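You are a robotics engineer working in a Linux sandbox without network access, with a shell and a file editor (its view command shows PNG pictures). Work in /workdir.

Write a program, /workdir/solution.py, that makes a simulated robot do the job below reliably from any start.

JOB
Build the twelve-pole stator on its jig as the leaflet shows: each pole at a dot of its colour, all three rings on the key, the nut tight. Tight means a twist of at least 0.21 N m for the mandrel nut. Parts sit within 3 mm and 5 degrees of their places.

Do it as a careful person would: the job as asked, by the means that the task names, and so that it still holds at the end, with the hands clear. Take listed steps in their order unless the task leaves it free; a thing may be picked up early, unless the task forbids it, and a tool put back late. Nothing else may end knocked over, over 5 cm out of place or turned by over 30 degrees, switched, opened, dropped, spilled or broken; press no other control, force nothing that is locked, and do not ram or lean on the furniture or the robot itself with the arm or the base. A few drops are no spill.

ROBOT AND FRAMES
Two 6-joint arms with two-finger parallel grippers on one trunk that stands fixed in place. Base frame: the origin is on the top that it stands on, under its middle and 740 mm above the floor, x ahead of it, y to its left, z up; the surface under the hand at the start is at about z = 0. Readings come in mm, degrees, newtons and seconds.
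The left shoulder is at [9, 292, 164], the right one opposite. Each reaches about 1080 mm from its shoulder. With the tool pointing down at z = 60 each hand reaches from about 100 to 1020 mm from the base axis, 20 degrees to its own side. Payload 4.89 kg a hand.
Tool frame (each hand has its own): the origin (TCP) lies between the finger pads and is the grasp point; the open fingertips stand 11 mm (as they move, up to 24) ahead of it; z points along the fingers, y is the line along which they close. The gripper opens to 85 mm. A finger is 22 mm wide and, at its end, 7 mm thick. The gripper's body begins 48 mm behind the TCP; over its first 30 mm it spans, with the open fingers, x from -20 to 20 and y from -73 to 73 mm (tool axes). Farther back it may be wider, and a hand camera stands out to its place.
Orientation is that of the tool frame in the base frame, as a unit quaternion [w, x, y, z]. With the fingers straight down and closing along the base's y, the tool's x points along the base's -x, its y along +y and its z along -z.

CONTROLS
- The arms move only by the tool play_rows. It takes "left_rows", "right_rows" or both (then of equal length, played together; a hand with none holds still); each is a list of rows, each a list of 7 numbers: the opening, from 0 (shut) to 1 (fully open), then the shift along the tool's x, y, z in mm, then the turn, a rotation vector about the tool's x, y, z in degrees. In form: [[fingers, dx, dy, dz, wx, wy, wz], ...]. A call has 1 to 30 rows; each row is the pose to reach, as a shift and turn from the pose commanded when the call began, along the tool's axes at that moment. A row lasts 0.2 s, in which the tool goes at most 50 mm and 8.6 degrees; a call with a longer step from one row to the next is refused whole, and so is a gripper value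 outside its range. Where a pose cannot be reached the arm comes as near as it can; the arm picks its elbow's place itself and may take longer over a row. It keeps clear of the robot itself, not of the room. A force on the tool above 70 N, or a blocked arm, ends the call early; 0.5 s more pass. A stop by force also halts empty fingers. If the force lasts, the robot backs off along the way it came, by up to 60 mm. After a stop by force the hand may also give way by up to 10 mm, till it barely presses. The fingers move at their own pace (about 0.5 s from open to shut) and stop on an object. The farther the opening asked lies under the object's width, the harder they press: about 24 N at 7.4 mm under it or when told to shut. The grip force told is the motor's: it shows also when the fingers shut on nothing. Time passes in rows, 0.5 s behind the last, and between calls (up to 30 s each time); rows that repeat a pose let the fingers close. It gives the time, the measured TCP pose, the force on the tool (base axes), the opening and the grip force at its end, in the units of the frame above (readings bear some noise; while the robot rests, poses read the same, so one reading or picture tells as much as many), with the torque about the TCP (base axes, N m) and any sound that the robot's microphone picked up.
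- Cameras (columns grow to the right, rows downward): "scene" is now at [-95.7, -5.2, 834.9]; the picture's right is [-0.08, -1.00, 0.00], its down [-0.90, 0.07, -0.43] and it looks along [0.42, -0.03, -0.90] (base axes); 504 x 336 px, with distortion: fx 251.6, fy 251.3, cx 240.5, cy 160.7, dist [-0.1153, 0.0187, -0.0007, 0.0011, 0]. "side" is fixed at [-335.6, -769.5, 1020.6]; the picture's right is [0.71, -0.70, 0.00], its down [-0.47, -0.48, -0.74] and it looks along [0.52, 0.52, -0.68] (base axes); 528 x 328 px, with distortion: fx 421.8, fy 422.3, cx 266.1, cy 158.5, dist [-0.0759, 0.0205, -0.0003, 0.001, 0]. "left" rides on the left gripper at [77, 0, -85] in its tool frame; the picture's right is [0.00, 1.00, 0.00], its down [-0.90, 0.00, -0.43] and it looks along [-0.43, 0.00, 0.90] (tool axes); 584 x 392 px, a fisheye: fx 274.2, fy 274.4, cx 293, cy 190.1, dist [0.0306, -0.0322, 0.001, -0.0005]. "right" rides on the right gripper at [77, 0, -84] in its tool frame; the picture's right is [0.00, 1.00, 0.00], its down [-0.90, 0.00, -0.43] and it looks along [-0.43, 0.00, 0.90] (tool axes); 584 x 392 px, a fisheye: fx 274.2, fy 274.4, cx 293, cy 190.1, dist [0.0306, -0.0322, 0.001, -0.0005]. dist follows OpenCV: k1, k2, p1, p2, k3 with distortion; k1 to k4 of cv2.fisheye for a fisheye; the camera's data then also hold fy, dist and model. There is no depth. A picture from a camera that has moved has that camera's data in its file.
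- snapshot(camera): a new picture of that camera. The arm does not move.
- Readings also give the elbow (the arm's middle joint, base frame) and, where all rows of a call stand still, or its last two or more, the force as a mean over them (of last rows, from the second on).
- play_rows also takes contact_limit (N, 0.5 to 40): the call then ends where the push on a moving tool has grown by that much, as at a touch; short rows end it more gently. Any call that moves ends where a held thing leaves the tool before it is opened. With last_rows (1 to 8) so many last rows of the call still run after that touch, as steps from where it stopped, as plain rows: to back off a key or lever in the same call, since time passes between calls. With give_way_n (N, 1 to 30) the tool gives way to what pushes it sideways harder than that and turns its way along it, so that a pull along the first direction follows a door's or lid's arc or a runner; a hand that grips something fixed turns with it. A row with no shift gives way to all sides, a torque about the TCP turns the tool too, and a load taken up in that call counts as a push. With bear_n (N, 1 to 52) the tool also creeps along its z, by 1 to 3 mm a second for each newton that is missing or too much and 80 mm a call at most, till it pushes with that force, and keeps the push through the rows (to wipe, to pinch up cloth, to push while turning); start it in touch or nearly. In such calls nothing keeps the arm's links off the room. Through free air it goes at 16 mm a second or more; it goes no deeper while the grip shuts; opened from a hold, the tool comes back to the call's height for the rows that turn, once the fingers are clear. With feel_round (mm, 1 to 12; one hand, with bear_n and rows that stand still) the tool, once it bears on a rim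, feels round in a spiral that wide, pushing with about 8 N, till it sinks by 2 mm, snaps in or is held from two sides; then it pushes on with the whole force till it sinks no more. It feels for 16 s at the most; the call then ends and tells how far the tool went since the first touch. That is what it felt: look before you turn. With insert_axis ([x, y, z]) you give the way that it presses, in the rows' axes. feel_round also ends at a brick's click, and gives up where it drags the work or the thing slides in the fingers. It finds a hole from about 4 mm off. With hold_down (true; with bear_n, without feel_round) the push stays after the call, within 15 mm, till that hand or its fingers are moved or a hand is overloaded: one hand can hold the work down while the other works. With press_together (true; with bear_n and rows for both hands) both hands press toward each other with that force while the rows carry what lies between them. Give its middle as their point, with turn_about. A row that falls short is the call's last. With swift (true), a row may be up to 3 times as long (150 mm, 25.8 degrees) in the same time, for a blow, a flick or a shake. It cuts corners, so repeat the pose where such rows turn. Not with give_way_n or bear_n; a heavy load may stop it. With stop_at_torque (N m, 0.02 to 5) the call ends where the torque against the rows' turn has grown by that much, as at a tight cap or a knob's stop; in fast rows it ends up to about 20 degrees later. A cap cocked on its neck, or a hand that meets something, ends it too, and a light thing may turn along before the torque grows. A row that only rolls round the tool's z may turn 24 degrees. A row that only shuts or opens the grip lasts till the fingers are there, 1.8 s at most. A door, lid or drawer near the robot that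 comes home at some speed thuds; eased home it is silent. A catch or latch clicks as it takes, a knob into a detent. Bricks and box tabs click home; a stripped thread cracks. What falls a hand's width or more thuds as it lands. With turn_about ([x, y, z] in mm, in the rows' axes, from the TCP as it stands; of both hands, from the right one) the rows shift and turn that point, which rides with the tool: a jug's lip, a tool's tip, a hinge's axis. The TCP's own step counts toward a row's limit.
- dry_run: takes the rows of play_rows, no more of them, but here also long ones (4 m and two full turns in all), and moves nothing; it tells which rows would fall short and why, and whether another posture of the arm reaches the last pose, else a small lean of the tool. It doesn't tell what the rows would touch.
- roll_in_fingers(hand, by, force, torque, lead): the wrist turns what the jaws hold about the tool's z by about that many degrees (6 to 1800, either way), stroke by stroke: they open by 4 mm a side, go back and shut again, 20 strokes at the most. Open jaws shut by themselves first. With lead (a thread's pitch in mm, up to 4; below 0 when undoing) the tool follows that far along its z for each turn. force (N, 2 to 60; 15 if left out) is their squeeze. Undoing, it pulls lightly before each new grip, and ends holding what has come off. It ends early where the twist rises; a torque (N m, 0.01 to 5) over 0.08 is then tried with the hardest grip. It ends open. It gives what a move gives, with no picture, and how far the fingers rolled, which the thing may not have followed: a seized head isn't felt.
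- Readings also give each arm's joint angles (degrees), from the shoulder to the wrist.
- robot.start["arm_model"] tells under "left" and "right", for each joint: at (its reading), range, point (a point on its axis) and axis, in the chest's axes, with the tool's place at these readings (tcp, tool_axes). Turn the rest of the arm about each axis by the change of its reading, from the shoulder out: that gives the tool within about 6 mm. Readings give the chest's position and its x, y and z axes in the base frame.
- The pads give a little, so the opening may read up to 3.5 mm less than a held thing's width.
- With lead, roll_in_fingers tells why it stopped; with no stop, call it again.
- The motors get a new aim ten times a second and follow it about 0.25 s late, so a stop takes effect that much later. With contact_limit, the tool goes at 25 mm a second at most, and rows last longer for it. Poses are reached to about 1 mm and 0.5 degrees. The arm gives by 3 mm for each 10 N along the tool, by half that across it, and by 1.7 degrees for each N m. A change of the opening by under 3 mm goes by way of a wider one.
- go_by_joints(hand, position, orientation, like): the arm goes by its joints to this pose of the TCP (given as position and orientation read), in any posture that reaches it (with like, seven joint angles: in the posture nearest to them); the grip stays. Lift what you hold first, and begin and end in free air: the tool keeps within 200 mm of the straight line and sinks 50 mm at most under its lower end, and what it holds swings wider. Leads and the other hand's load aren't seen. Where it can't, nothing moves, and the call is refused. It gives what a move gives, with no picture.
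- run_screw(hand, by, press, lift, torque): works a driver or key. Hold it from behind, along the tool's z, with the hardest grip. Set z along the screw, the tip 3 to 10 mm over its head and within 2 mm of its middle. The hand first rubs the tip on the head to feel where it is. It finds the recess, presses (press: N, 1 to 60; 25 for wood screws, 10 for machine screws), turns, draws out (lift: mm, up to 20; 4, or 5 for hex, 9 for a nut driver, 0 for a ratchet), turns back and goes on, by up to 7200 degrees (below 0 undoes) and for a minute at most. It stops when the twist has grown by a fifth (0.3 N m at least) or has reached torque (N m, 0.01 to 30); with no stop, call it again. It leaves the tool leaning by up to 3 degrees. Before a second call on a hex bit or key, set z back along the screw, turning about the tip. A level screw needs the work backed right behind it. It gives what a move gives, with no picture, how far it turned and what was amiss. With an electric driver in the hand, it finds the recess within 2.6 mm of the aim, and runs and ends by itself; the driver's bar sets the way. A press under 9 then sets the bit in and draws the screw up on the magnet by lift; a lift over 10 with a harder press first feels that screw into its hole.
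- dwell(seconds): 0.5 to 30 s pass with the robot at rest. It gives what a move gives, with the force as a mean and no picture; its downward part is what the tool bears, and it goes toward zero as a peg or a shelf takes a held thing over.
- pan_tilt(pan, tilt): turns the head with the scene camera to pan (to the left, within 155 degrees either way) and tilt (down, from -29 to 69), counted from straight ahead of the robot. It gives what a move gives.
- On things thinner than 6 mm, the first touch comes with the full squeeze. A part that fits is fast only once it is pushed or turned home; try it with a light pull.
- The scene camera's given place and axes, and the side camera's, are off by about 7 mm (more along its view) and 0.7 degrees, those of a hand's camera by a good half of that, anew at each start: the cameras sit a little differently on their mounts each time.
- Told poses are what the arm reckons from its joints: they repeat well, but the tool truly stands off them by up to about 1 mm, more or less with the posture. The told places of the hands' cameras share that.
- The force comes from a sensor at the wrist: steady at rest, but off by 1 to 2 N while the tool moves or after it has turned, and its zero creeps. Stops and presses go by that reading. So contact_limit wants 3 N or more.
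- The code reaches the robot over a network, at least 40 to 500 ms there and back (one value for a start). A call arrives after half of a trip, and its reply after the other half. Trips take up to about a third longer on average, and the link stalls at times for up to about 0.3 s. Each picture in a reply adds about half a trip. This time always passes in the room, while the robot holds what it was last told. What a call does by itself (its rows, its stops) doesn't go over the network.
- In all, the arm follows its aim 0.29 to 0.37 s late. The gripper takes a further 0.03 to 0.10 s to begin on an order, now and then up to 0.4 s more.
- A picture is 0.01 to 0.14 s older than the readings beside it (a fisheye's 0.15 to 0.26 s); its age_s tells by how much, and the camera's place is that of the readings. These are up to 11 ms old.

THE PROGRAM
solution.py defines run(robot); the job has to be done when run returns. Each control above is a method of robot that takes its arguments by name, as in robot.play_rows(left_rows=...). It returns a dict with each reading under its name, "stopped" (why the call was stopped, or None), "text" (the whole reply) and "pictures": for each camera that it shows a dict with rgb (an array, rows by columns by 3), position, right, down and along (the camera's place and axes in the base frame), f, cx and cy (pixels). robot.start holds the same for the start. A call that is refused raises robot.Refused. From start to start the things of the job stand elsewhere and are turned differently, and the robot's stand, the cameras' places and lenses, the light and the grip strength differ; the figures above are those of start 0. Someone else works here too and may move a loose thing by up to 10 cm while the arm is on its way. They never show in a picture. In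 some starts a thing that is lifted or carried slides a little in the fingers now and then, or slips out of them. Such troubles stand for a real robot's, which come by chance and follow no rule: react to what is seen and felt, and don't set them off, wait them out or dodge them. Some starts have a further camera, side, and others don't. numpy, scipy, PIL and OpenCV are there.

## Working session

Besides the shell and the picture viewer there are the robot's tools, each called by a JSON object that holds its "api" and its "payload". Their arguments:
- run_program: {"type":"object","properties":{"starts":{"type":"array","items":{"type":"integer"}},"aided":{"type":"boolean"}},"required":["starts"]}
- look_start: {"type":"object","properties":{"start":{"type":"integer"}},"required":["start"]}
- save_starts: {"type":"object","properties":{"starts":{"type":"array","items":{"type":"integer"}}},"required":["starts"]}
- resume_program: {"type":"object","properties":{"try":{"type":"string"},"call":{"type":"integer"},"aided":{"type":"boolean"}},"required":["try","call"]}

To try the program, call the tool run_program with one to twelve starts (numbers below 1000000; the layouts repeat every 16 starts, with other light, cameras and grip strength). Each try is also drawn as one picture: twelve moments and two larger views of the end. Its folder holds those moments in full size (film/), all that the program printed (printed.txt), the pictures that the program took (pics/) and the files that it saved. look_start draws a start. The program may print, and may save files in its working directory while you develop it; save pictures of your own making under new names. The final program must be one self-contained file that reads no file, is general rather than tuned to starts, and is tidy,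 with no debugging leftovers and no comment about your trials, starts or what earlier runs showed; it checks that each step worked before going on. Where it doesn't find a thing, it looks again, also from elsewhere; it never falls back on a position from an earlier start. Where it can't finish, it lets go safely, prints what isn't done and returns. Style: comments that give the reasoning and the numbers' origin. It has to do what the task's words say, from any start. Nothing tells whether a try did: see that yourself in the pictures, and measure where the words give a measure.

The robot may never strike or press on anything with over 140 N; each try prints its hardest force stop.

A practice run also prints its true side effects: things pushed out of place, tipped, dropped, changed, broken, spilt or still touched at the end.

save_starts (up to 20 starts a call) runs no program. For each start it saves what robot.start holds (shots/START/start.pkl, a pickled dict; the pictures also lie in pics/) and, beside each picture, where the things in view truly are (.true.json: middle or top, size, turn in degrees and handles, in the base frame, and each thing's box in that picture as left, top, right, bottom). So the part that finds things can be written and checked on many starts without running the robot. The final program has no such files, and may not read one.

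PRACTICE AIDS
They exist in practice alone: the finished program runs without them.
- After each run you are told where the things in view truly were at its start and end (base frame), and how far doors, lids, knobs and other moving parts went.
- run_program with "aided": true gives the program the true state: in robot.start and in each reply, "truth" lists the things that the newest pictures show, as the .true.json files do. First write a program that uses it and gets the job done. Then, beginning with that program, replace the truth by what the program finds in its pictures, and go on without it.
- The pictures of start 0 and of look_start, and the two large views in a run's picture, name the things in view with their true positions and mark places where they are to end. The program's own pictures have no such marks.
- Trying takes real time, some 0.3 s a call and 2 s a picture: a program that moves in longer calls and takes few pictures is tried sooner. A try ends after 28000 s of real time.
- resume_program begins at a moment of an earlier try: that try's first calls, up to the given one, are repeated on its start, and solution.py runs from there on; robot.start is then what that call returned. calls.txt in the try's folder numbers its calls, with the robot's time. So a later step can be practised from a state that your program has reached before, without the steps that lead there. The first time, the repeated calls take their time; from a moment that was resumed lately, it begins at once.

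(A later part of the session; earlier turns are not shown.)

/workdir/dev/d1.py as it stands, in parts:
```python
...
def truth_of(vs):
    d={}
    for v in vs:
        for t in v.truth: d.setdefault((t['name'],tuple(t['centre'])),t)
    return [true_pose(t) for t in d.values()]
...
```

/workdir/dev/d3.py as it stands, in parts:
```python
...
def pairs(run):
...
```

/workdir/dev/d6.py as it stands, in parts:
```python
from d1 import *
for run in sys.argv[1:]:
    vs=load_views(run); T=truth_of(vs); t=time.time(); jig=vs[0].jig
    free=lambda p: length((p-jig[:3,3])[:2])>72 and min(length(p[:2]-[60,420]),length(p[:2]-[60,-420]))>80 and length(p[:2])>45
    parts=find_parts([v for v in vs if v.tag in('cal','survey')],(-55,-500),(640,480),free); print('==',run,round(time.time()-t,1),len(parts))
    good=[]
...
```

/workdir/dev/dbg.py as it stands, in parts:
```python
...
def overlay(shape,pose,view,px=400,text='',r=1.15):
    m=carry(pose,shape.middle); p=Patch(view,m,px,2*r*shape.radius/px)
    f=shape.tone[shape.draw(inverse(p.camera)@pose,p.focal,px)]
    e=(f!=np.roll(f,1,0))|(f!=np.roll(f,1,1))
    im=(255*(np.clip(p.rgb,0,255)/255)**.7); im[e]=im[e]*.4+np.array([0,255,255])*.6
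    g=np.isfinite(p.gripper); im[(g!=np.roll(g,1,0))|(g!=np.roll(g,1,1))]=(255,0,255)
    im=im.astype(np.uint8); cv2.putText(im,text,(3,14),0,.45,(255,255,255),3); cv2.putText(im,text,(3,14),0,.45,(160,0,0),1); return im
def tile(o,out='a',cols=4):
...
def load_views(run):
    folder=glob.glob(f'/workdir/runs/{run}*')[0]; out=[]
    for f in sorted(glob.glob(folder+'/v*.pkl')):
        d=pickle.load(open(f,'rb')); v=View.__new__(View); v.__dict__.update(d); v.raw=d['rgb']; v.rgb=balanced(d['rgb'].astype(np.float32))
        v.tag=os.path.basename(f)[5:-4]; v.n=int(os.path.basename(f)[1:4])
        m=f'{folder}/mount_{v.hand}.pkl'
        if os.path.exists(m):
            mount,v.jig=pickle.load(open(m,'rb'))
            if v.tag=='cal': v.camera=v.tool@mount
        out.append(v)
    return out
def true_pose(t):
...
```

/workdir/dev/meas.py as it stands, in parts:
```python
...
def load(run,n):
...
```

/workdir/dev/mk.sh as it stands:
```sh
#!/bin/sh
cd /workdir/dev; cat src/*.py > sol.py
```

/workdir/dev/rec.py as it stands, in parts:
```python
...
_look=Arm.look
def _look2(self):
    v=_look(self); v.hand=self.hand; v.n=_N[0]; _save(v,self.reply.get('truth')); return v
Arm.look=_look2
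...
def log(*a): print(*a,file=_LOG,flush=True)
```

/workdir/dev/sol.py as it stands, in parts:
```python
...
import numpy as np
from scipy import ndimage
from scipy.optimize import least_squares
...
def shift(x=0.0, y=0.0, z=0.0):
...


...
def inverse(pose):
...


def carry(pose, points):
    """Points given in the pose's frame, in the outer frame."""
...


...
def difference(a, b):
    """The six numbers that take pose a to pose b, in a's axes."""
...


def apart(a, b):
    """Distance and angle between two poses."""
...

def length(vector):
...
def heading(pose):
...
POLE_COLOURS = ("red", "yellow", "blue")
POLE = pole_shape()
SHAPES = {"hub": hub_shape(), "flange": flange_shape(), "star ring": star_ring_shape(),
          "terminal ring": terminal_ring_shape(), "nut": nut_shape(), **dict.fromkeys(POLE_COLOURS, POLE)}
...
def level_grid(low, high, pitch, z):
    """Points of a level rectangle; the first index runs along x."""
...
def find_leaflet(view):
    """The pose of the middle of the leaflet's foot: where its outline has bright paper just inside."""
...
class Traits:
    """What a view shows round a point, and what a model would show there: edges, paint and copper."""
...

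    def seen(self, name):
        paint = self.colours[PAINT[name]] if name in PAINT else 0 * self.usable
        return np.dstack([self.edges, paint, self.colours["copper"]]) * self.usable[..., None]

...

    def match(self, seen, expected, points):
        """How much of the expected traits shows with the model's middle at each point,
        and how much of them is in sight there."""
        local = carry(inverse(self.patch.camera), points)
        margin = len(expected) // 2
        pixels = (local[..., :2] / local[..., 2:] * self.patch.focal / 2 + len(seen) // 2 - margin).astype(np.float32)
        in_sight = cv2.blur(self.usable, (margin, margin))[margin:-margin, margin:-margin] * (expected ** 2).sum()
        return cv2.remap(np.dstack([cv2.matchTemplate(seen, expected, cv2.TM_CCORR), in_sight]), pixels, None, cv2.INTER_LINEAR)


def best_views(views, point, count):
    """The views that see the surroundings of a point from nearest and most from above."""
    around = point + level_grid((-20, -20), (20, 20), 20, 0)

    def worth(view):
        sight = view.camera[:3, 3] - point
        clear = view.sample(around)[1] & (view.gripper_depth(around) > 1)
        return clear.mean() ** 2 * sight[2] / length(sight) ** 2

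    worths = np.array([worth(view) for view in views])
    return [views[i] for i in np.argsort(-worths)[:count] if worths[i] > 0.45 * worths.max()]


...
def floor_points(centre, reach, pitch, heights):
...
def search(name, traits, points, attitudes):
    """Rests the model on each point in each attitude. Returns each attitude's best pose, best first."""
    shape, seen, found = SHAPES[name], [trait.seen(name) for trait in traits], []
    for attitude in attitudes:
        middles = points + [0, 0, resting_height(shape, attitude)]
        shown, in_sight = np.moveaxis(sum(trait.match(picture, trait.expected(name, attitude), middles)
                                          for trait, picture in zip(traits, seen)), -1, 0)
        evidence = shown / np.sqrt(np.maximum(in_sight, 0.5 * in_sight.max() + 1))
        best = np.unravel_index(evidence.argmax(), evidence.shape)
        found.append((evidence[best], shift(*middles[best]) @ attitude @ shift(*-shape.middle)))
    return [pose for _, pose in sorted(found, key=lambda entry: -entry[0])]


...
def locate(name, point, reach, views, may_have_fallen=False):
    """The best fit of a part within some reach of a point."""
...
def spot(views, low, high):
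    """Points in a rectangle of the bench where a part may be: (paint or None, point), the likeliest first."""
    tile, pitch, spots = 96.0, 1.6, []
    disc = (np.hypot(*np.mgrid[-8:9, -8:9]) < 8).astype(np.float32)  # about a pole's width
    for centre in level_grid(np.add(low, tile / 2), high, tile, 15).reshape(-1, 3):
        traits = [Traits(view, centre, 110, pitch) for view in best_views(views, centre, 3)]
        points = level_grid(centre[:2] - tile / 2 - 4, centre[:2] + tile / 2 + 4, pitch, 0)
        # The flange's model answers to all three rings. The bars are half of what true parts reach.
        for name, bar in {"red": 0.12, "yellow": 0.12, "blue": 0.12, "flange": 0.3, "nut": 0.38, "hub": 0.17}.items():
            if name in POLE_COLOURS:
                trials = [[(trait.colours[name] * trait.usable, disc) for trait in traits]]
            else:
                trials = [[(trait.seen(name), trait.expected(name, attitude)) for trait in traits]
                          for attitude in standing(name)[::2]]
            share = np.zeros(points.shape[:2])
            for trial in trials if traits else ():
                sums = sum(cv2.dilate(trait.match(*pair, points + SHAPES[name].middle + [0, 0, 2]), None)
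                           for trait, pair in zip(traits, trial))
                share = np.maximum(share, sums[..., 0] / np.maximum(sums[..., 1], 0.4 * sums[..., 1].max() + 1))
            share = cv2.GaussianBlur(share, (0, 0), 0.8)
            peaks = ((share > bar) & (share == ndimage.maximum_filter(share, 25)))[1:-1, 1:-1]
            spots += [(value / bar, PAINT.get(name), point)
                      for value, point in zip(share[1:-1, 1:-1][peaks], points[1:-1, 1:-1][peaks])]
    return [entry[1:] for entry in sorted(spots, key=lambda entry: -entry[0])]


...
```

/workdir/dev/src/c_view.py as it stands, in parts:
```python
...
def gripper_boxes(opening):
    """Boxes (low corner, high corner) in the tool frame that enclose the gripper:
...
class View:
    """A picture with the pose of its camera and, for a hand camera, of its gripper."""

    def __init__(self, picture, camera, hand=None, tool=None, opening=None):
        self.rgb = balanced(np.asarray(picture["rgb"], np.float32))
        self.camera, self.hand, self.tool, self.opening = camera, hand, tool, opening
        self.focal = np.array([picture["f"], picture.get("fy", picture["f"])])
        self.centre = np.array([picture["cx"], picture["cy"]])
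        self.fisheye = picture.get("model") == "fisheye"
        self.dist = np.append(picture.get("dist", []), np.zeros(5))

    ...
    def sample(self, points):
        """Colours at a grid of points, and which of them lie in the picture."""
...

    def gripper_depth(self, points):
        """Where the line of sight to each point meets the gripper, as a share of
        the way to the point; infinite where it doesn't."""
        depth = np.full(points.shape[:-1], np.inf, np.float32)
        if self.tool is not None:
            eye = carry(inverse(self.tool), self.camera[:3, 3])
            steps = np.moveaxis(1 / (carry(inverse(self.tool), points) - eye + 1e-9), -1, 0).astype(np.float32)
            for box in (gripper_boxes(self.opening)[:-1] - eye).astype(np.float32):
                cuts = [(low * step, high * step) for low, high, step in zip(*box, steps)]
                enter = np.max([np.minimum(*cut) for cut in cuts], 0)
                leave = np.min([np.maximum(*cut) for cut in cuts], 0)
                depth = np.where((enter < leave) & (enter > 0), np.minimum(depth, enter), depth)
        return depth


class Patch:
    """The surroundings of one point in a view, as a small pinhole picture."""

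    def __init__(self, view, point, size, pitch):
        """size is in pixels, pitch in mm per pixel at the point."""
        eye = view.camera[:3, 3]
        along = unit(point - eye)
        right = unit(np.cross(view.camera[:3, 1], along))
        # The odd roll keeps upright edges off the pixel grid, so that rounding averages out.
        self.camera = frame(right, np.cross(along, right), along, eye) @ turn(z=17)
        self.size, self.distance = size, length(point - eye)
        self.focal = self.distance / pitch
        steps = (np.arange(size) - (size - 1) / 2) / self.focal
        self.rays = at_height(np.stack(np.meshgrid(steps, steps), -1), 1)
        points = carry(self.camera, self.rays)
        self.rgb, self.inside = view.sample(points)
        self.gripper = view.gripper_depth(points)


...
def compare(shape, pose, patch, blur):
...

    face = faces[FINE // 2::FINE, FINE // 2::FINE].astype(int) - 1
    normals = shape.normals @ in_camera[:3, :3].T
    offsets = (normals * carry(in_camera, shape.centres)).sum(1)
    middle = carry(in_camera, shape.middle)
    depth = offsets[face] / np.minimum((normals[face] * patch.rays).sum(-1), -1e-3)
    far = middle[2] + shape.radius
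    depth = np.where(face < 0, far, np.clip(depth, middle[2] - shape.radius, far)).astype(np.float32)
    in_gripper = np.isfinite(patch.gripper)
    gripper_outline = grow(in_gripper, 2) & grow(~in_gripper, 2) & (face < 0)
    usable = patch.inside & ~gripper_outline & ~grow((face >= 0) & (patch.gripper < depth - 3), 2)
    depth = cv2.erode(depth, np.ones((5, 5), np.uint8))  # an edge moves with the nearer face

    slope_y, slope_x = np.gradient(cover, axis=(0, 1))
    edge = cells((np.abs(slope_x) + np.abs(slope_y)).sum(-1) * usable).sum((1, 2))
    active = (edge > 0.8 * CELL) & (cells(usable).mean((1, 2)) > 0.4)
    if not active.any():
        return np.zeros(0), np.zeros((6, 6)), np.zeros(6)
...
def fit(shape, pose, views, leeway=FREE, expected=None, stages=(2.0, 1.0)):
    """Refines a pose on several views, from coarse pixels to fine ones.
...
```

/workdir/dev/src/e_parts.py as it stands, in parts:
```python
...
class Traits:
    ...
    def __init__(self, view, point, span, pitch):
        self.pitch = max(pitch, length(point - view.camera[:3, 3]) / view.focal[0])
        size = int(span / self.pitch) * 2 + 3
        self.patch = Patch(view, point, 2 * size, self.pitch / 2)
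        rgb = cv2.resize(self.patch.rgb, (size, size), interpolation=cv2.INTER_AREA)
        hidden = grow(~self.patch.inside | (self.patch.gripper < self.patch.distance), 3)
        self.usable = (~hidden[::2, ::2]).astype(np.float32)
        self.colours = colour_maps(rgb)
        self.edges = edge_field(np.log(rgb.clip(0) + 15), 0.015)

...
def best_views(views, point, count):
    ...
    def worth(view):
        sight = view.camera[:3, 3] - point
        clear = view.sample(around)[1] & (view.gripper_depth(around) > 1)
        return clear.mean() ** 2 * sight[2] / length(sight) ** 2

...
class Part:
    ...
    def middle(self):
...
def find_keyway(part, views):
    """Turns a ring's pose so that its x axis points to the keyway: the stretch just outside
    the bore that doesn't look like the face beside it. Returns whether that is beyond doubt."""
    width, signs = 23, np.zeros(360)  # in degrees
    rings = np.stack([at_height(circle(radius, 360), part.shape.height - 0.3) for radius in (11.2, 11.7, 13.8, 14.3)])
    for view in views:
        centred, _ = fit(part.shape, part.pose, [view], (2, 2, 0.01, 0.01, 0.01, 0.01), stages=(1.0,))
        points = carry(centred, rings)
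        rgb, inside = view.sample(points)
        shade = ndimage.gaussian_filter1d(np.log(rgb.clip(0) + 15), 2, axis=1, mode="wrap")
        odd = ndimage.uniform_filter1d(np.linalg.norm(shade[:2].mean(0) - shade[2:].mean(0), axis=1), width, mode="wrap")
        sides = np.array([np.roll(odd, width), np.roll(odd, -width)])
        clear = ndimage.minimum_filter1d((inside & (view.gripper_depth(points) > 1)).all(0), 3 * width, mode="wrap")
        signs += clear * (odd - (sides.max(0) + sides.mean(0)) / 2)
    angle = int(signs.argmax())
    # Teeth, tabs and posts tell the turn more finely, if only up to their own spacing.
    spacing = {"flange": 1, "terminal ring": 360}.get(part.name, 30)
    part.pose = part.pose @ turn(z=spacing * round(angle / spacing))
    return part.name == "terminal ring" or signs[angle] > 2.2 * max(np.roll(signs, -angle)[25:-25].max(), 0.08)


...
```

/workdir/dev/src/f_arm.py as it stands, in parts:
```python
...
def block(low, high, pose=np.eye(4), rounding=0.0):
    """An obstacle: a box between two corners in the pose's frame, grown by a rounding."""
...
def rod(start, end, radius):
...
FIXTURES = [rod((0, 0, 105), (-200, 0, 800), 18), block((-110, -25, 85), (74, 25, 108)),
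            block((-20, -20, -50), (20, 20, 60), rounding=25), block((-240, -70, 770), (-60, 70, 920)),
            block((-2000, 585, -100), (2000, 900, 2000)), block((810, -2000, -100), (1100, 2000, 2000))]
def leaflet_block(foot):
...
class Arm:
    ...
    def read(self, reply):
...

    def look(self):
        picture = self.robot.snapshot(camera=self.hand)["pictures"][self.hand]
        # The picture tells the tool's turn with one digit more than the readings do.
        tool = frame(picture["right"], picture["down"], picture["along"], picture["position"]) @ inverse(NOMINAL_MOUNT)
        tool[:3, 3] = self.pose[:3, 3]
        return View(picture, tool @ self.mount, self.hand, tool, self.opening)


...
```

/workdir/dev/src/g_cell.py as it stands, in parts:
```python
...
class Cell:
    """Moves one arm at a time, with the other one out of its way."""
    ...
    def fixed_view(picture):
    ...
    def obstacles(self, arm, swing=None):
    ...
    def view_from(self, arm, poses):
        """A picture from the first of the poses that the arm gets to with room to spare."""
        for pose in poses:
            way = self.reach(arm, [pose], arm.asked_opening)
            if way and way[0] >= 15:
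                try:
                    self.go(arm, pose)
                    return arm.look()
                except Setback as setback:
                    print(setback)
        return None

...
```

```bash
cd /workdir/dev; python3 - <<'E'
p='src/c_view.py'; s=open(p).read()
a=s.index("    def gripper_depth"); b=s.index("class Patch")
s=s[:a]+'''    def screen_depth(self, points):
        """Where the line of sight to each point meets a screen, as a share of
        the way to the point; infinite where it doesn't."""
        eye = self.camera[:3, 3]
        sights = (points - eye).reshape(-1, 3).astype(np.float32)

        def entry(sights, to_box, half):
            steps = 1 / (to_box[:3, :3].astype(np.float32) @ sights.T + 1e-9)
            cuts = [(side - carry(to_box, eye)).astype(np.float32)[:, None] * steps for side in (-half, half)]
            enter, leave = np.minimum(*cuts).max(0), np.maximum(*cuts).min(0)
            return np.where((enter < leave) & (enter > 0), enter, np.inf)

        depth = np.full(len(sights), np.inf, np.float32)
        for to_box, half, rounding in self.screens:
            if entry(sights[::len(sights) // 300 + 1], to_box, half + rounding + 6).min() < np.inf:  # most are far off
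                depth = np.minimum(depth, entry(sights, to_box, half + 0.8 * rounding))
        return depth.reshape(points.shape[:-1])

    def shows(self, points):
        return self.sample(points)[1] & (self.screen_depth(points) > 1)


'''+s[b:]
s=s.replace('''"""A picture with the pose of its camera and, for a hand camera, of its gripper."""''','''"""A picture with the pose of its camera, and the screens (obstacles) that may hide things in it."""''')
s=s.replace("camera, hand=None, tool=None, opening=None):","camera, hand=None, tool=None, screens=()):").replace("self.tool, self.opening = camera, hand, tool, opening","self.tool, self.screens = camera, hand, tool, screens")
s=s.replace("self.gripper = view.gripper_depth(points)","self.screen = view.screen_depth(points)")
s=s.replace("patch.gripper","patch.screen").replace("in_gripper","screened").replace("gripper_outline","screen_outline")
open(p,'w').write(s)
p='src/e_parts.py'; s=open(p).read()
s=s.replace("self.patch.gripper","self.patch.screen")
s=s.replace("""        clear = view.sample(around)[1] & (view.gripper_depth(around) > 1)
        return clear.mean() ** 2""","""        return view.shows(around).mean() ** 2""")
s=s.replace("""        rgb, inside = view.sample(points)
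        shade = ndimage.gaussian_filter1d(np.log(rgb.clip(0) + 15)""","""        shade = ndimage.gaussian_filter1d(np.log(view.sample(points)[0].clip(0) + 15)""").replace("(inside & (view.gripper_depth(points) > 1)).all(0)","view.shows(points).all(0)")
open(p,'w').write(s)
p='src/f_arm.py'; s=open(p).read()
s=s.replace("def look(self):","def look(self, obstacles=()):").replace("        return View(picture, tool @ self.mount, self.hand, tool, self.opening)","        fingers = [block(*box, tool) for box in gripper_boxes(self.opening)[:-1]]\n        return View(picture, tool @ self.mount, self.hand, tool, [*fingers, *obstacles])")
open(p,'w').write(s)
p='src/g_cell.py'; s=open(p).read()
s=s.replace("return arm.look()","return arm.look(self.obstacles(arm))")
open(p,'w').write(s)
p='rec.py'; s=open(p).read()
s=s.replace("def _look2(self):\n    v=_look(self)","def _look2(self,*a):\n    v=_look(self,*a)")
open(p,'w').write(s)
p='dbg.py'; s=open(p).read()
s=s.replace("p.gripper","p.screen").replace("        out.append(v)\n","""        if 'screens' not in d:
            if not out: st=pickle.load(open(f'/workdir/shots/{int(folder.split("start")[1])}/start.pkl','rb')); leaf=leaflet_block(find_leaflet(Cell.fixed_view(st['pictures']['scene'])))
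            v.screens=[block(*b,v.tool) for b in gripper_boxes(v.opening)[:-1]]+FIXTURES+[rod((60,y,0),(60,y,170),62) for y in (420,-420)]+[leaf]
        out.append(v)
""")
open(p,'w').write(s)
p='d6.py'; s=open(p).read()
s+='''    T0=truth_of(vs[:7])
    print('   missing',[(n,Q[:3,3]) for n,Q in T0 if not any(p.name==n and length(p.middle[:2]-Q[:2,3])<20 for p in parts)])
'''
open(p,'w').write(s)
E
sh mk.sh; export OMP_NUM_THREADS=1; python3 -m cProfile -s cumtime d6.py 007_start10 | head -32 | cut -c1-130 & python3 d6.py 007_start13 007_start8 > /tmp/o2; wait; cat /tmp/o2
```

```text
== 007_start10 58.7 16
   nut [ 509.57 -392.46    9.2 ] 3 1.81 0.77 1.00 m1.12
   good 15 [1.17 0.4  0.65 0.36] [1.65 0.61 0.91 0.77]
   missing [('yellow', array([ 184.03, -205.78,    4.  ]))]
         6072039 function calls (6054262 primitive calls) in 62.334 seconds

   Ordered by: cumulative time

   ncalls  tottime  percall  cumtime  percall filename:lineno(function)
    529/1    0.006    0.000   62.334   62.334 {built-in method builtins.exec}
        1    0.000    0.000   62.334   62.334 d6.py:1(<module>)
        1    0.002    0.002   58.658   58.658 sol.py:821(find_parts)
       39    0.009    0.000   42.011    1.077 sol.py:757(locate)
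     5454    0.112    0.000   28.176    0.005 {built-in method builtins.sum}
       57    0.251    0.004   22.537    0.395 sol.py:693(search)
     7150    0.041    0.000   21.914    0.003 sol.py:698(<genexpr>)
     6596    0.617    0.000   21.536    0.003 sol.py:662(match)
     6596   19.145    0.003   19.145    0.003 {matchTemplate}
       66    0.003    0.000   17.904    0.271 sol.py:742(__init__)
       66    0.085    0.001   16.677    0.253 sol.py:493(fit)
        1    0.101    0.101   16.044   16.044 sol.py:795(spot)
     4317    0.048    0.000   14.822    0.003 sol.py:506(<genexpr>)
     3039    4.961    0.002   14.774    0.005 sol.py:415(compare)
     6112    1.411    0.000    8.054    0.001 sol.py:648(expected)
      467    0.064    0.000    7.567    0.016 sol.py:634(__init__)
      783    0.059    0.000    7.177    0.009 sol.py:383(__init__)
     2344    0.176    0.000    6.151    0.003 sol.py:811(<genexpr>)
     3013    0.302    0.000    5.651    0.002 sol.py:352(sample)
     9151    2.366    0.000    5.130    0.001 sol.py:157(draw)
     2988    0.614    0.000    4.710    0.002 sol.py:358(screen_depth)
    54364    2.474    0.000    3.784    0.000 sol.py:364(entry)
     3013    2.424    0.001    3.521    0.001 sol.py:333(project)
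== 007_start13 37.5 16
   nut [ 463.47 -220.23    8.94] 9 1.83 0.72 1.00 m1.06
   good 15 [1.36 0.42 0.58 0.46] [1.74 0.62 0.89 0.87]
   missing [('red', array([ 103.25, -159.34,    0.  ]))]
== 007_start8 30.7 16
   nut [ 305.67 -380.61    9.11] 3 2.37 0.80 1.00 m1.51
   good 15 [1.21 0.45 0.61 0.52] [1.63 0.59 0.91 0.74]
   missing [('red', array([ 82.05, 168.31,   0.  ]))]
```

```bash
cd /workdir/dev; cat > d7.py <<'E'
from d1 import *
o=[]
for run,name,p in (('007_start10','yellow',(184,-206)),('007_start13','red',(103,-159)),('007_start8','red',(82,168))):
    vs=[v for v in load_views(run) if v.tag in('cal','survey')]; p=np.array([*p,20.])
    print([(a,b) for a,b in spot(vs,p[:2]-48,p[:2]+1)])
    bv=best_views(vs,p,3)
    for v in (bv*3)[:3]:
        t=Traits(v,p,40,1.); c=t.colours
        o+=[cv2.resize(t.patch.rgb.clip(0,255).astype(np.uint8),(220,220)),cv2.resize((np.dstack([c[name],c['copper'],1-t.usable])*255).astype(np.uint8),(220,220))]
        q=locate(name,p,14,[v]); print(v.n,v.hand,q.score,q.edges,q.colour)
tile(o,'a',6)
E
python3 d7.py
```

```text
[('yellow', array([ 188. , -206.8,    0. ]))]
33 right 0.8562949895858765 0.12402323958085186 0.0
9 left 2.0792224407196045 0.5286955618739693 0.8330125059285414
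8 left 1.5385602712631226 0.605923871926523 0.8955496238612219
[('red', array([ 100.6, -159.8,    0. ]))]
9 left 1.3722177743911743 0.5135956214855407 0.7533144103694083
36 right 1.6643478870391846 0.45223732419417356 0.6623042151602176
30 right 1.4932243824005127 0.6492864080912601 0.6933500114267335
[('red', array([ 78. , 173.6,   0. ]))]
36 right 1.4522329568862915 0.4618298940393377 0.7815672911287889
0 left 1.6948176622390747 0.5865084008164604 0.9065524597545195
27 right 1.9729244709014893 0.5577743805067698 0.8799882792169067
```

View /workdir/pics/a.png

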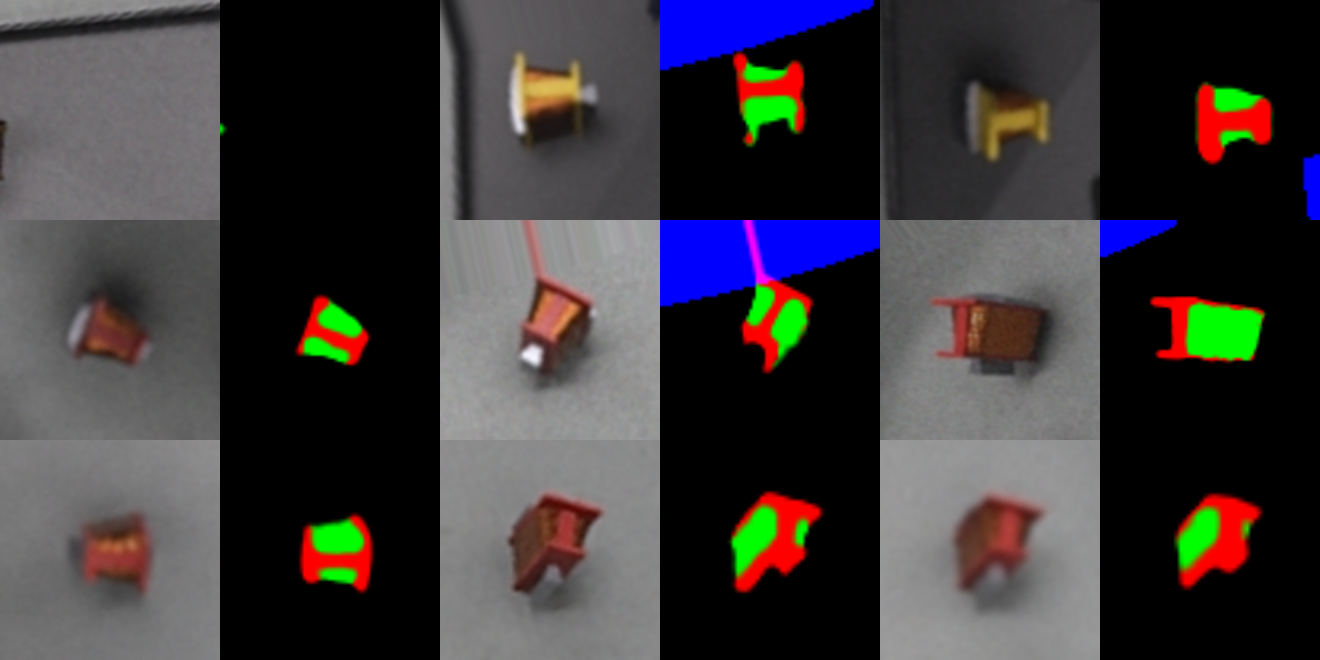

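```bash
cd /workdir/dev; cat > d7.py <<'E'
from d1 import *
for run,name,p in (('007_start13','red',(103,-159)),('007_start8','red',(82,168))):
    vs=[v for v in load_views(run) if v.tag in('cal','survey')]; p=np.array([*p,20.])
    low=np.floor((p[:2]-[-55,-500])/96)*96+[-55,-500]
    sp=spot(vs,low,low+50); print(low,sp)
    for a,point in sp:
        near=best_views(vs,point,5); print([(v.n,v.hand) for v in near]); near=[v for v in near if v.hand==near[0].hand][:3]
        if near: q=locate(name,point,14,near); print(q.score,q.edges,q.colour,q.middle)
E
python3 d7.py
```

```text
[  41. -212.] [('red', array([  99.4, -164.8,    0. ]))]
[(9, 'left'), (36, 'right'), (30, 'right'), (28, 'right'), (0, 'left')]
1.1387853622436523 0.34223056414421926 0.6537717106090676 [ 104.71 -157.26   22.46]
[41. 76.] []
```

```bash
cd /workdir/dev; python3 - <<'E'
p='src/a_head.py'; s=open(p).read()
s=s.replace("from scipy import ndimage","from scipy import fft, ndimage")
open(p,'w').write(s)
p='src/e_parts.py'; s=open(p).read()
s=s.replace('''    def seen(self, name):
''','''    def spectrum(self, picture):
        return fft.rfft2(np.atleast_3d(picture).transpose(2, 0, 1), (fft.next_fast_len(len(self.usable), True),) * 2)

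    def seen(self, name):
''')
a=s.index("    def match("); b=s.index("def best_views")
s=s[:a]+'''    def match(self, spectrum, expected, points):
        """How much of the expected traits shows with the model's middle at each point,
        and how much of them is in sight there. spectrum is that of the traits seen."""
        local = carry(inverse(self.patch.camera), points)
        margin = len(expected) // 2
        in_sight = cv2.blur(self.usable, (margin, margin))[margin:-margin, margin:-margin] * (expected ** 2).sum()
        shown = fft.irfft2((spectrum * self.spectrum(expected).conj()).sum(0), (spectrum.shape[1],) * 2)
        pixels = (local[..., :2] / local[..., 2:] * self.patch.focal / 2 + len(in_sight) // 2).astype(np.float32)
        return cv2.remap(np.dstack([shown[:len(in_sight), :len(in_sight)], in_sight]), pixels, None, cv2.INTER_LINEAR)


'''+s[b:]
s=s.replace("""    shape, seen, found = SHAPES[name], [trait.seen(name) for trait in traits], []""","""    shape, spectra, found = SHAPES[name], [trait.spectrum(trait.seen(name)) for trait in traits], []""")
s=s.replace("""trait.match(picture, trait.expected(name, attitude), middles)
                                          for trait, picture in zip(traits, seen))""","""trait.match(spectrum, trait.expected(name, attitude), middles)
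                                          for trait, spectrum in zip(traits, spectra))""")
s=s.replace("""                sums = sum(cv2.dilate(trait.match(*pair, points + SHAPES[name].middle + [0, 0, 2]), None)
                           for trait, pair in zip(traits, trial))""","""                sums = sum(cv2.dilate(trait.match(trait.spectrum(seen), expected, points + SHAPES[name].middle), None)
                           for trait, (seen, expected) in zip(traits, trial))""")
s=s.replace("centre, 110, pitch","centre, 118, pitch").replace("level_grid(centre[:2] - tile / 2 - 4, centre[:2] + tile / 2 + 4, pitch, 0)","floor_points(centre, tile / 2 + 12, pitch, [2])")
open(p,'w').write(s)
E
sh mk.sh; cat > d8.py <<'E'
from d3 import *
import sol
for run in sys.argv[1:]:
    E=[];t0=time.time()
    for n,P,g,t in pairs(run):
        if n not in POLE_COLOURS: continue
        made=[]
        class Q(Part):
            def __init__(s,*a,**k): super().__init__(*a,**k); made.append(s)
        sol.Part=Q
        p=locate(n,P[:3,3]+[3,-2,0],10,g,True); sol.Part=Part
        d=difference(P@shift(0,0,21),p.pose@shift(0,0,21)); riv=max([m.merit for m in made if apart(m.pose,p.pose)[1]>20],default=0)
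        row=np.array([*d,p.score,p.edges,p.colour,p.merit,riv,made[0].merit])
        if t['tilt'] or length(d[:3])>1.8 or length(d[3:])>2.5 or riv>.7*p.merit: print('  ',run[9:],g[0].n,len(g),n,t['tilt'],row)
        if not t['tilt']: E.append(row)
    print(run,len(E),round(time.time()-t0),'mean',np.mean(E,0),'\n     sd',np.std(E,0)[:6],'min',np.min(E,0)[6:10],'max riv',np.max(E,0)[10].round(2))
E
export OMP_NUM_THREADS=1; python3 d8.py 007_start0 007_start2 007_start4 007_start10 & python3 d8.py 007_start13 007_start8 007_start11 > /tmp/o2; wait; cat /tmp/o2
```

```text
   0 11 2 yellow 0 [ 0.31  0.9  -1.57 -0.32  1.3   0.13  1.7   0.68  0.99  0.92  0.56  0.92]
   0 15 2 yellow 56 [-0.11 -0.2  -1.11  0.94 56.94  0.34  1.96  0.74  1.02  1.05  0.69  0.02]
   0 40 2 red 0 [-0.8   0.55 -1.74  0.47  1.52 -0.83  1.08  0.5   0.91  0.39  0.24  0.39]
   0 43 2 red 0 [-0.17  0.32  2.47  1.36  0.88 -0.28  1.14  0.6   0.89  0.54  0.43  0.54]
007_start0 11 44 mean [-0.06  0.27 -0.22  0.08  0.76  0.07  1.41  0.62  0.9   0.7   0.34  0.7 ] 
     sd [0.38 0.33 1.12 0.78 0.62 0.45] min [1.04 0.47 0.77 0.39] max riv 0.56
   2 13 2 red 0 [ 0.56  0.87  0.87 -4.07  1.19  1.    1.25  0.51  0.83  0.51  0.35  0.51]
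   2 15 2 yellow 0 [ 0.73  0.77 -1.05 -2.49  0.24  0.22  1.31  0.57  0.94  0.6   0.37  0.6 ]
   2 19 2 red 0 [-0.71  2.   -0.97 -2.2   1.05  1.01  1.18  0.47  0.78  0.43  0.29  0.43]
   2 21 2 yellow 0 [ 0.49 -0.7   0.15  2.14  0.06  1.54  1.46  0.6   0.93  0.7   0.39  0.7 ]
   2 25 2 yellow 0 [-0.02 -1.96 -0.35 -0.27  0.71 -0.83  1.23  0.61  0.88  0.6   0.45  0.6 ]
   2 42 2 blue 0 [-0.41 -1.62 -1.12  0.11  1.33  0.15  1.34  0.62  0.91  0.66  0.19  0.66]
   2 46 2 red 0 [-0.53 -0.83  0.46  0.59  2.28 -1.23  1.65  0.68  0.94  0.9   0.52  0.9 ]
007_start2 12 45 mean [ 0.16  0.13 -0.12 -0.74  0.62  0.08  1.37  0.61  0.87  0.66  0.37  0.66] 
     sd [0.56 1.15 0.67 1.62 0.75 0.79] min [1.18 0.47 0.72 0.43] max riv 0.64
   4 13 1 blue 0 [-3.45  1.15 -5.83  3.64  8.5   0.34  1.73  0.63  0.9   0.87  0.16  0.87]
   4 14 2 blue 0 [-0.31 -1.16  0.39 -2.8   0.47 -0.22  1.32  0.62  0.85  0.58  0.21  0.58]
   4 20 2 blue 0 [-0.11 -0.99 -0.54 -2.67  0.25  0.03  1.38  0.61  0.89  0.68  0.32  0.68]
   4 41 2 red 0 [-1.09  0.4   0.64  0.29  5.58  0.26  1.29  0.58  0.9   0.6   0.39  0.6 ]
   4 47 2 blue 5 [-0.73 -0.1  -0.31  1.23 -4.47  0.08  1.08  0.66  0.87  0.57  0.24  0.57]
007_start4 11 44 mean [-0.46  0.01 -0.44  0.06  1.76  0.06  1.46  0.61  0.92  0.72  0.32  0.72] 
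     sd [1.04 0.66 1.76 1.84 2.62 0.28] min [1.16 0.58 0.85 0.55] max riv 0.49
   10 15 2 yellow 0 [-0.1   0.58  0.89  2.73  0.97 -0.79  1.44  0.69  0.96  0.79  0.46  0.79]
   10 17 2 red 0 [-0.41  0.05  0.27  1.77  0.83 -1.35  1.26  0.55  0.9   0.56  0.4   0.56]
   10 36 2 red 0 [-0.79 -0.49  0.96 -2.26  2.31 -1.3   1.09  0.52  0.95  0.45  0.17  0.45]
   10 38 2 red 0 [-0.14 -0.46 -0.54  4.16  1.28 -0.1   1.03  0.45  0.84  0.37  0.08  0.37]
   10 42 2 blue 0 [-0.25 -0.38 -0.37 -1.85  1.69  0.33  1.17  0.63  0.92  0.59  0.2   0.59]
007_start10 11 42 mean [-0.42 -0.07  0.16  0.8   1.07 -0.37  1.37  0.62  0.93  0.7   0.27  0.7 ] 
     sd [0.38 0.36 0.66 1.77 0.62 0.56] min [1.03 0.45 0.84 0.37] max riv 0.46
   13 15 2 red 0 [-0.55  0.67 -0.58 -0.06  3.23  0.8   1.35  0.55  0.78  0.57  0.2   0.57]
   13 25 2 yellow 0 [ 0.95  0.1  -0.79 -0.09 -0.33 -0.36  1.66  0.63  0.81  0.84  0.62  0.84]
007_start13 12 49 mean [ 0.04 -0.17 -0.18 -0.19  0.88  0.04  1.46  0.63  0.88  0.73  0.35  0.73] 
     sd [0.58 0.63 0.44 0.73 0.93 0.44] min [0.91 0.55 0.66 0.41] max riv 0.62
   8 17 2 red 0 [-0.68 -0.84 -1.85 -0.31  1.09  0.19  1.26  0.61  0.95  0.62  0.39  0.62]
   8 19 2 yellow 0 [-0.03 -0.41 -0.19 -2.    1.43  1.09  1.37  0.66  0.99  0.72  0.46  0.72]
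   8 23 2 yellow 0 [-0.91 -0.72 -0.66  0.83  1.04 -0.24  1.09  0.6   0.91  0.52  0.4   0.52]
   8 42 2 red 0 [-0.2  -0.1   1.   -2.29  2.02 -0.04  1.32  0.53  0.89  0.5   0.24  0.44]
007_start8 12 44 mean [-0.15 -0.16 -0.3  -0.13  1.11  0.    1.39  0.63  0.91  0.69  0.37  0.68] 
     sd [0.41 0.41 0.74 1.19 0.37 0.6 ] min [1.09 0.53 0.72 0.5 ] max riv 0.54
   11 24 2 yellow 0 [-0.4   0.23 -0.66  3.54  2.2  -0.88  1.17  0.55  0.82  0.52  0.3   0.52]
   11 39 2 red 0 [ 0.41 -0.13  1.37 -3.12  1.22  0.51  0.89  0.45  0.83  0.32  0.2   0.32]
007_start11 12 41 mean [-0.09 -0.13  0.38 -0.19  0.84  0.14  1.42  0.6   0.84  0.67  0.33  0.67] 
     sd [0.35 0.59 0.84 1.69 0.71 0.78] min [0.89 0.45 0.64 0.32] max riv 0.62
```

```bash
cd /workdir/dev; cat > d9.py <<'E'
from d3 import *
for run in sys.argv[1:]:
    for n,P,g,t in pairs(run):
        if t['tilt'] or len(g)<2: continue
        r=[fit(SHAPES[n],P,[v],(20,20,.01,.01,.01,20 if n!='flange' else .01)) for v in g]
        both=fit(SHAPES[n],P,g,(20,20,.01,.01,.01,20 if n!='flange' else .01))
        print(g[0].hand[0],f'{n[:4]:4}',P[:2,3].round(),[round(heading(v.tool)) for v in g],*[(q[:2,3]-P[:2,3]) for q,s in r],np.array([s for q,s in r+[both]]),'diff',r[0][0][:2,3]-r[1][0][:2,3])
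E
export OMP_NUM_THREADS=1; python3 d9.py 007_start2 & python3 d9.py 007_start10 > /tmp/o2; wait; cat /tmp/o2
```

```text
l hub  [351.  36.] [127, 129] [-0.01 -1.11] [-0.2  -1.33] [1.9  1.78 1.83] diff [0.19 0.22]
l red  [ 256. -265.] [106, 90] [-0.53 -0.86] [-0.88 -1.64] [1.08 1.3  1.14] diff [0.35 0.79]
l yell [248. 127.] [123, 144] [ 0.46 -1.05] [ 0.47 -1.46] [1.49 1.08 1.3 ] diff [-0.01  0.41]
l blue [  77. -178.] [92, 121] [-0.45 -0.74] [-0.21 -1.05] [1.18 1.35 1.3 ] diff [-0.24  0.31]
l red  [196. 136.] [116, 91] [ 0.52 -1.34] [ 0.62 -1.41] [1.11 1.09 1.14] diff [-0.11  0.07]
l yell [250. 224.] [134, 104] [ 0.73 -0.98] [ 0.82 -1.42] [1.59 1.35 1.49] diff [-0.09  0.44]
l blue [ 256. -327.] [105, 90] [-0.64 -1.14] [-0.8  -1.48] [1.24 1.31 1.31] diff [0.16 0.34]
l yell [  55. -251.] [45, 34] [-1.41 -1.03] [-1.51 -1.15] [1.17 1.3  1.29] diff [0.1  0.12]
l flan [365. 244.] [150, 95] [ 1.11 -0.89] [ 1.15 -0.81] [1.55 1.75 1.66] diff [-0.05 -0.08]
r yell [164. 337.] [-53, -66] [-1.32  1.65] [-1.29  1.58] [1.73 1.74 1.75] diff [-0.03  0.07]
r blue [189. 235.] [-101, -35] [-1.17  0.93] [-0.96  1.31] [1.56 0.91 1.25] diff [-0.21 -0.38]
r red  [ 154. -108.] [-107, 172] [0.54 0.83] [-0.28  0.78] [1.42 0.88 1.16] diff [0.81 0.05]
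r red  [-19. 229.] [-38, -4] [-1.04  0.12] [-1.07  0.11] [1.71 1.32 1.59] diff [0.02 0.01]
r blue [303. -78.] [-125, -92] [-0.34  0.67] [0.08 1.15] [1.49 1.19 1.34] diff [-0.43 -0.48]
r star [ 391. -102.] [-136, -67] [0.25 0.71] [0.49 0.73] [2.51 2.17 2.35] diff [-0.24 -0.02]
r term [ 380. -242.] [-151, -167] [0.53 0.19] [0.79 0.11] [1.74 1.43 1.61] diff [-0.26  0.07]
l yell [363. 340.] [165, 107] [0.23 0.18] [ 0.07 -0.36] [1.92 1.71 1.77] diff [0.16 0.54]
l blue [316. 261.] [148, 107] [ 0.72 -0.01] [ 0.76 -0.15] [1.73 1.44 1.68] diff [-0.04  0.14]
l yell [338.  87.] [130, 143] [0.26 0.04] [ 0.46 -0.34] [1.54 1.38 1.49] diff [-0.2   0.38]
l red  [358. 157.] [139, 92] [-0.04 -0.03] [-0.35 -1.1 ] [1.4  1.26 1.34] diff [0.3  1.07]
l yell [381. 281.] [157, 107] [0.3  0.16] [ 0.55 -0.38] [1.94 1.4  1.67] diff [-0.26  0.55]
l flan [420.  29.] [133, 97] [ 0.1  -0.08] [-0.15  0.17] [1.74 2.18 1.85] diff [ 0.25 -0.24]
r red  [ 256. -232.] [-136, -116] [0.59 0.16] [0.6  0.49] [1.35 0.67 1.09] diff [-0.01 -0.33]
r red  [ 198. -145.] [-117, -103] [-0.13 -0.07] [0.37 1.09] [1.18 0.74 0.99] diff [-0.5  -1.17]
r blue [ 356. -416.] [-179, 175] [ 0.16 -0.62] [ 0.06 -0.8 ] [1.26 1.27 1.34] diff [0.1  0.17]
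r blue [ 416. -370.] [-172, 100] [-0.48 -0.15] [-0.04  0.1 ] [1.13 1.09 1.12] diff [-0.44 -0.25]
r red  [172. 220.] [-100, -139] [-0.21  0.31] [-0.19  0.36] [1.18 1.09 1.23] diff [-0.02 -0.05]
r blue [ 248. -174.] [-128, -131] [ 0.55 -0.18] [0.89 0.22] [1.45 0.82 1.16] diff [-0.34 -0.41]
r star [ 459. -133.] [-144, -145] [ 0.04 -0.01] [-0.17 -0.16] [2.05 1.76 1.93] diff [0.2  0.15]
r term [ 559. -204.] [-157, 114] [-0.3  -0.27] [-0.4  -0.16] [1.41 1.36 1.38] diff [ 0.1  -0.11]
```

```bash
cd /workdir/dev; python3 - <<'E'
from d3 import *
o=[];o2=[]
for run,ns in (('007_start10',(17,38)),('007_start4',(13,41)),('007_start11',(39,)),('007_start0',(15,))):
    for n,P,g,t in pairs(run):
        if g[0].n not in ns: continue
        for v in (g if run=='007_start10' else g[-1:]):
            Q=fit(POLE,P,[v],(20,20,.01,.01,.01,20))[0] if not t['tilt'] else locate(n,P[:3,3],8,g,True).pose
            o.append(overlay(POLE,Q,v,360,r=.95)); p=Patch(v,carry(Q,POLE.middle),360,1.9*POLE.radius/360); o2.append((255*(np.clip(p.rgb/np.percentile(p.rgb,99.5),0,1))**.7).astype(np.uint8))
tile(o[:4]+o2[:4]+o[4:]+o2[4:],'a',4)
E
```

```text
(no output)
```

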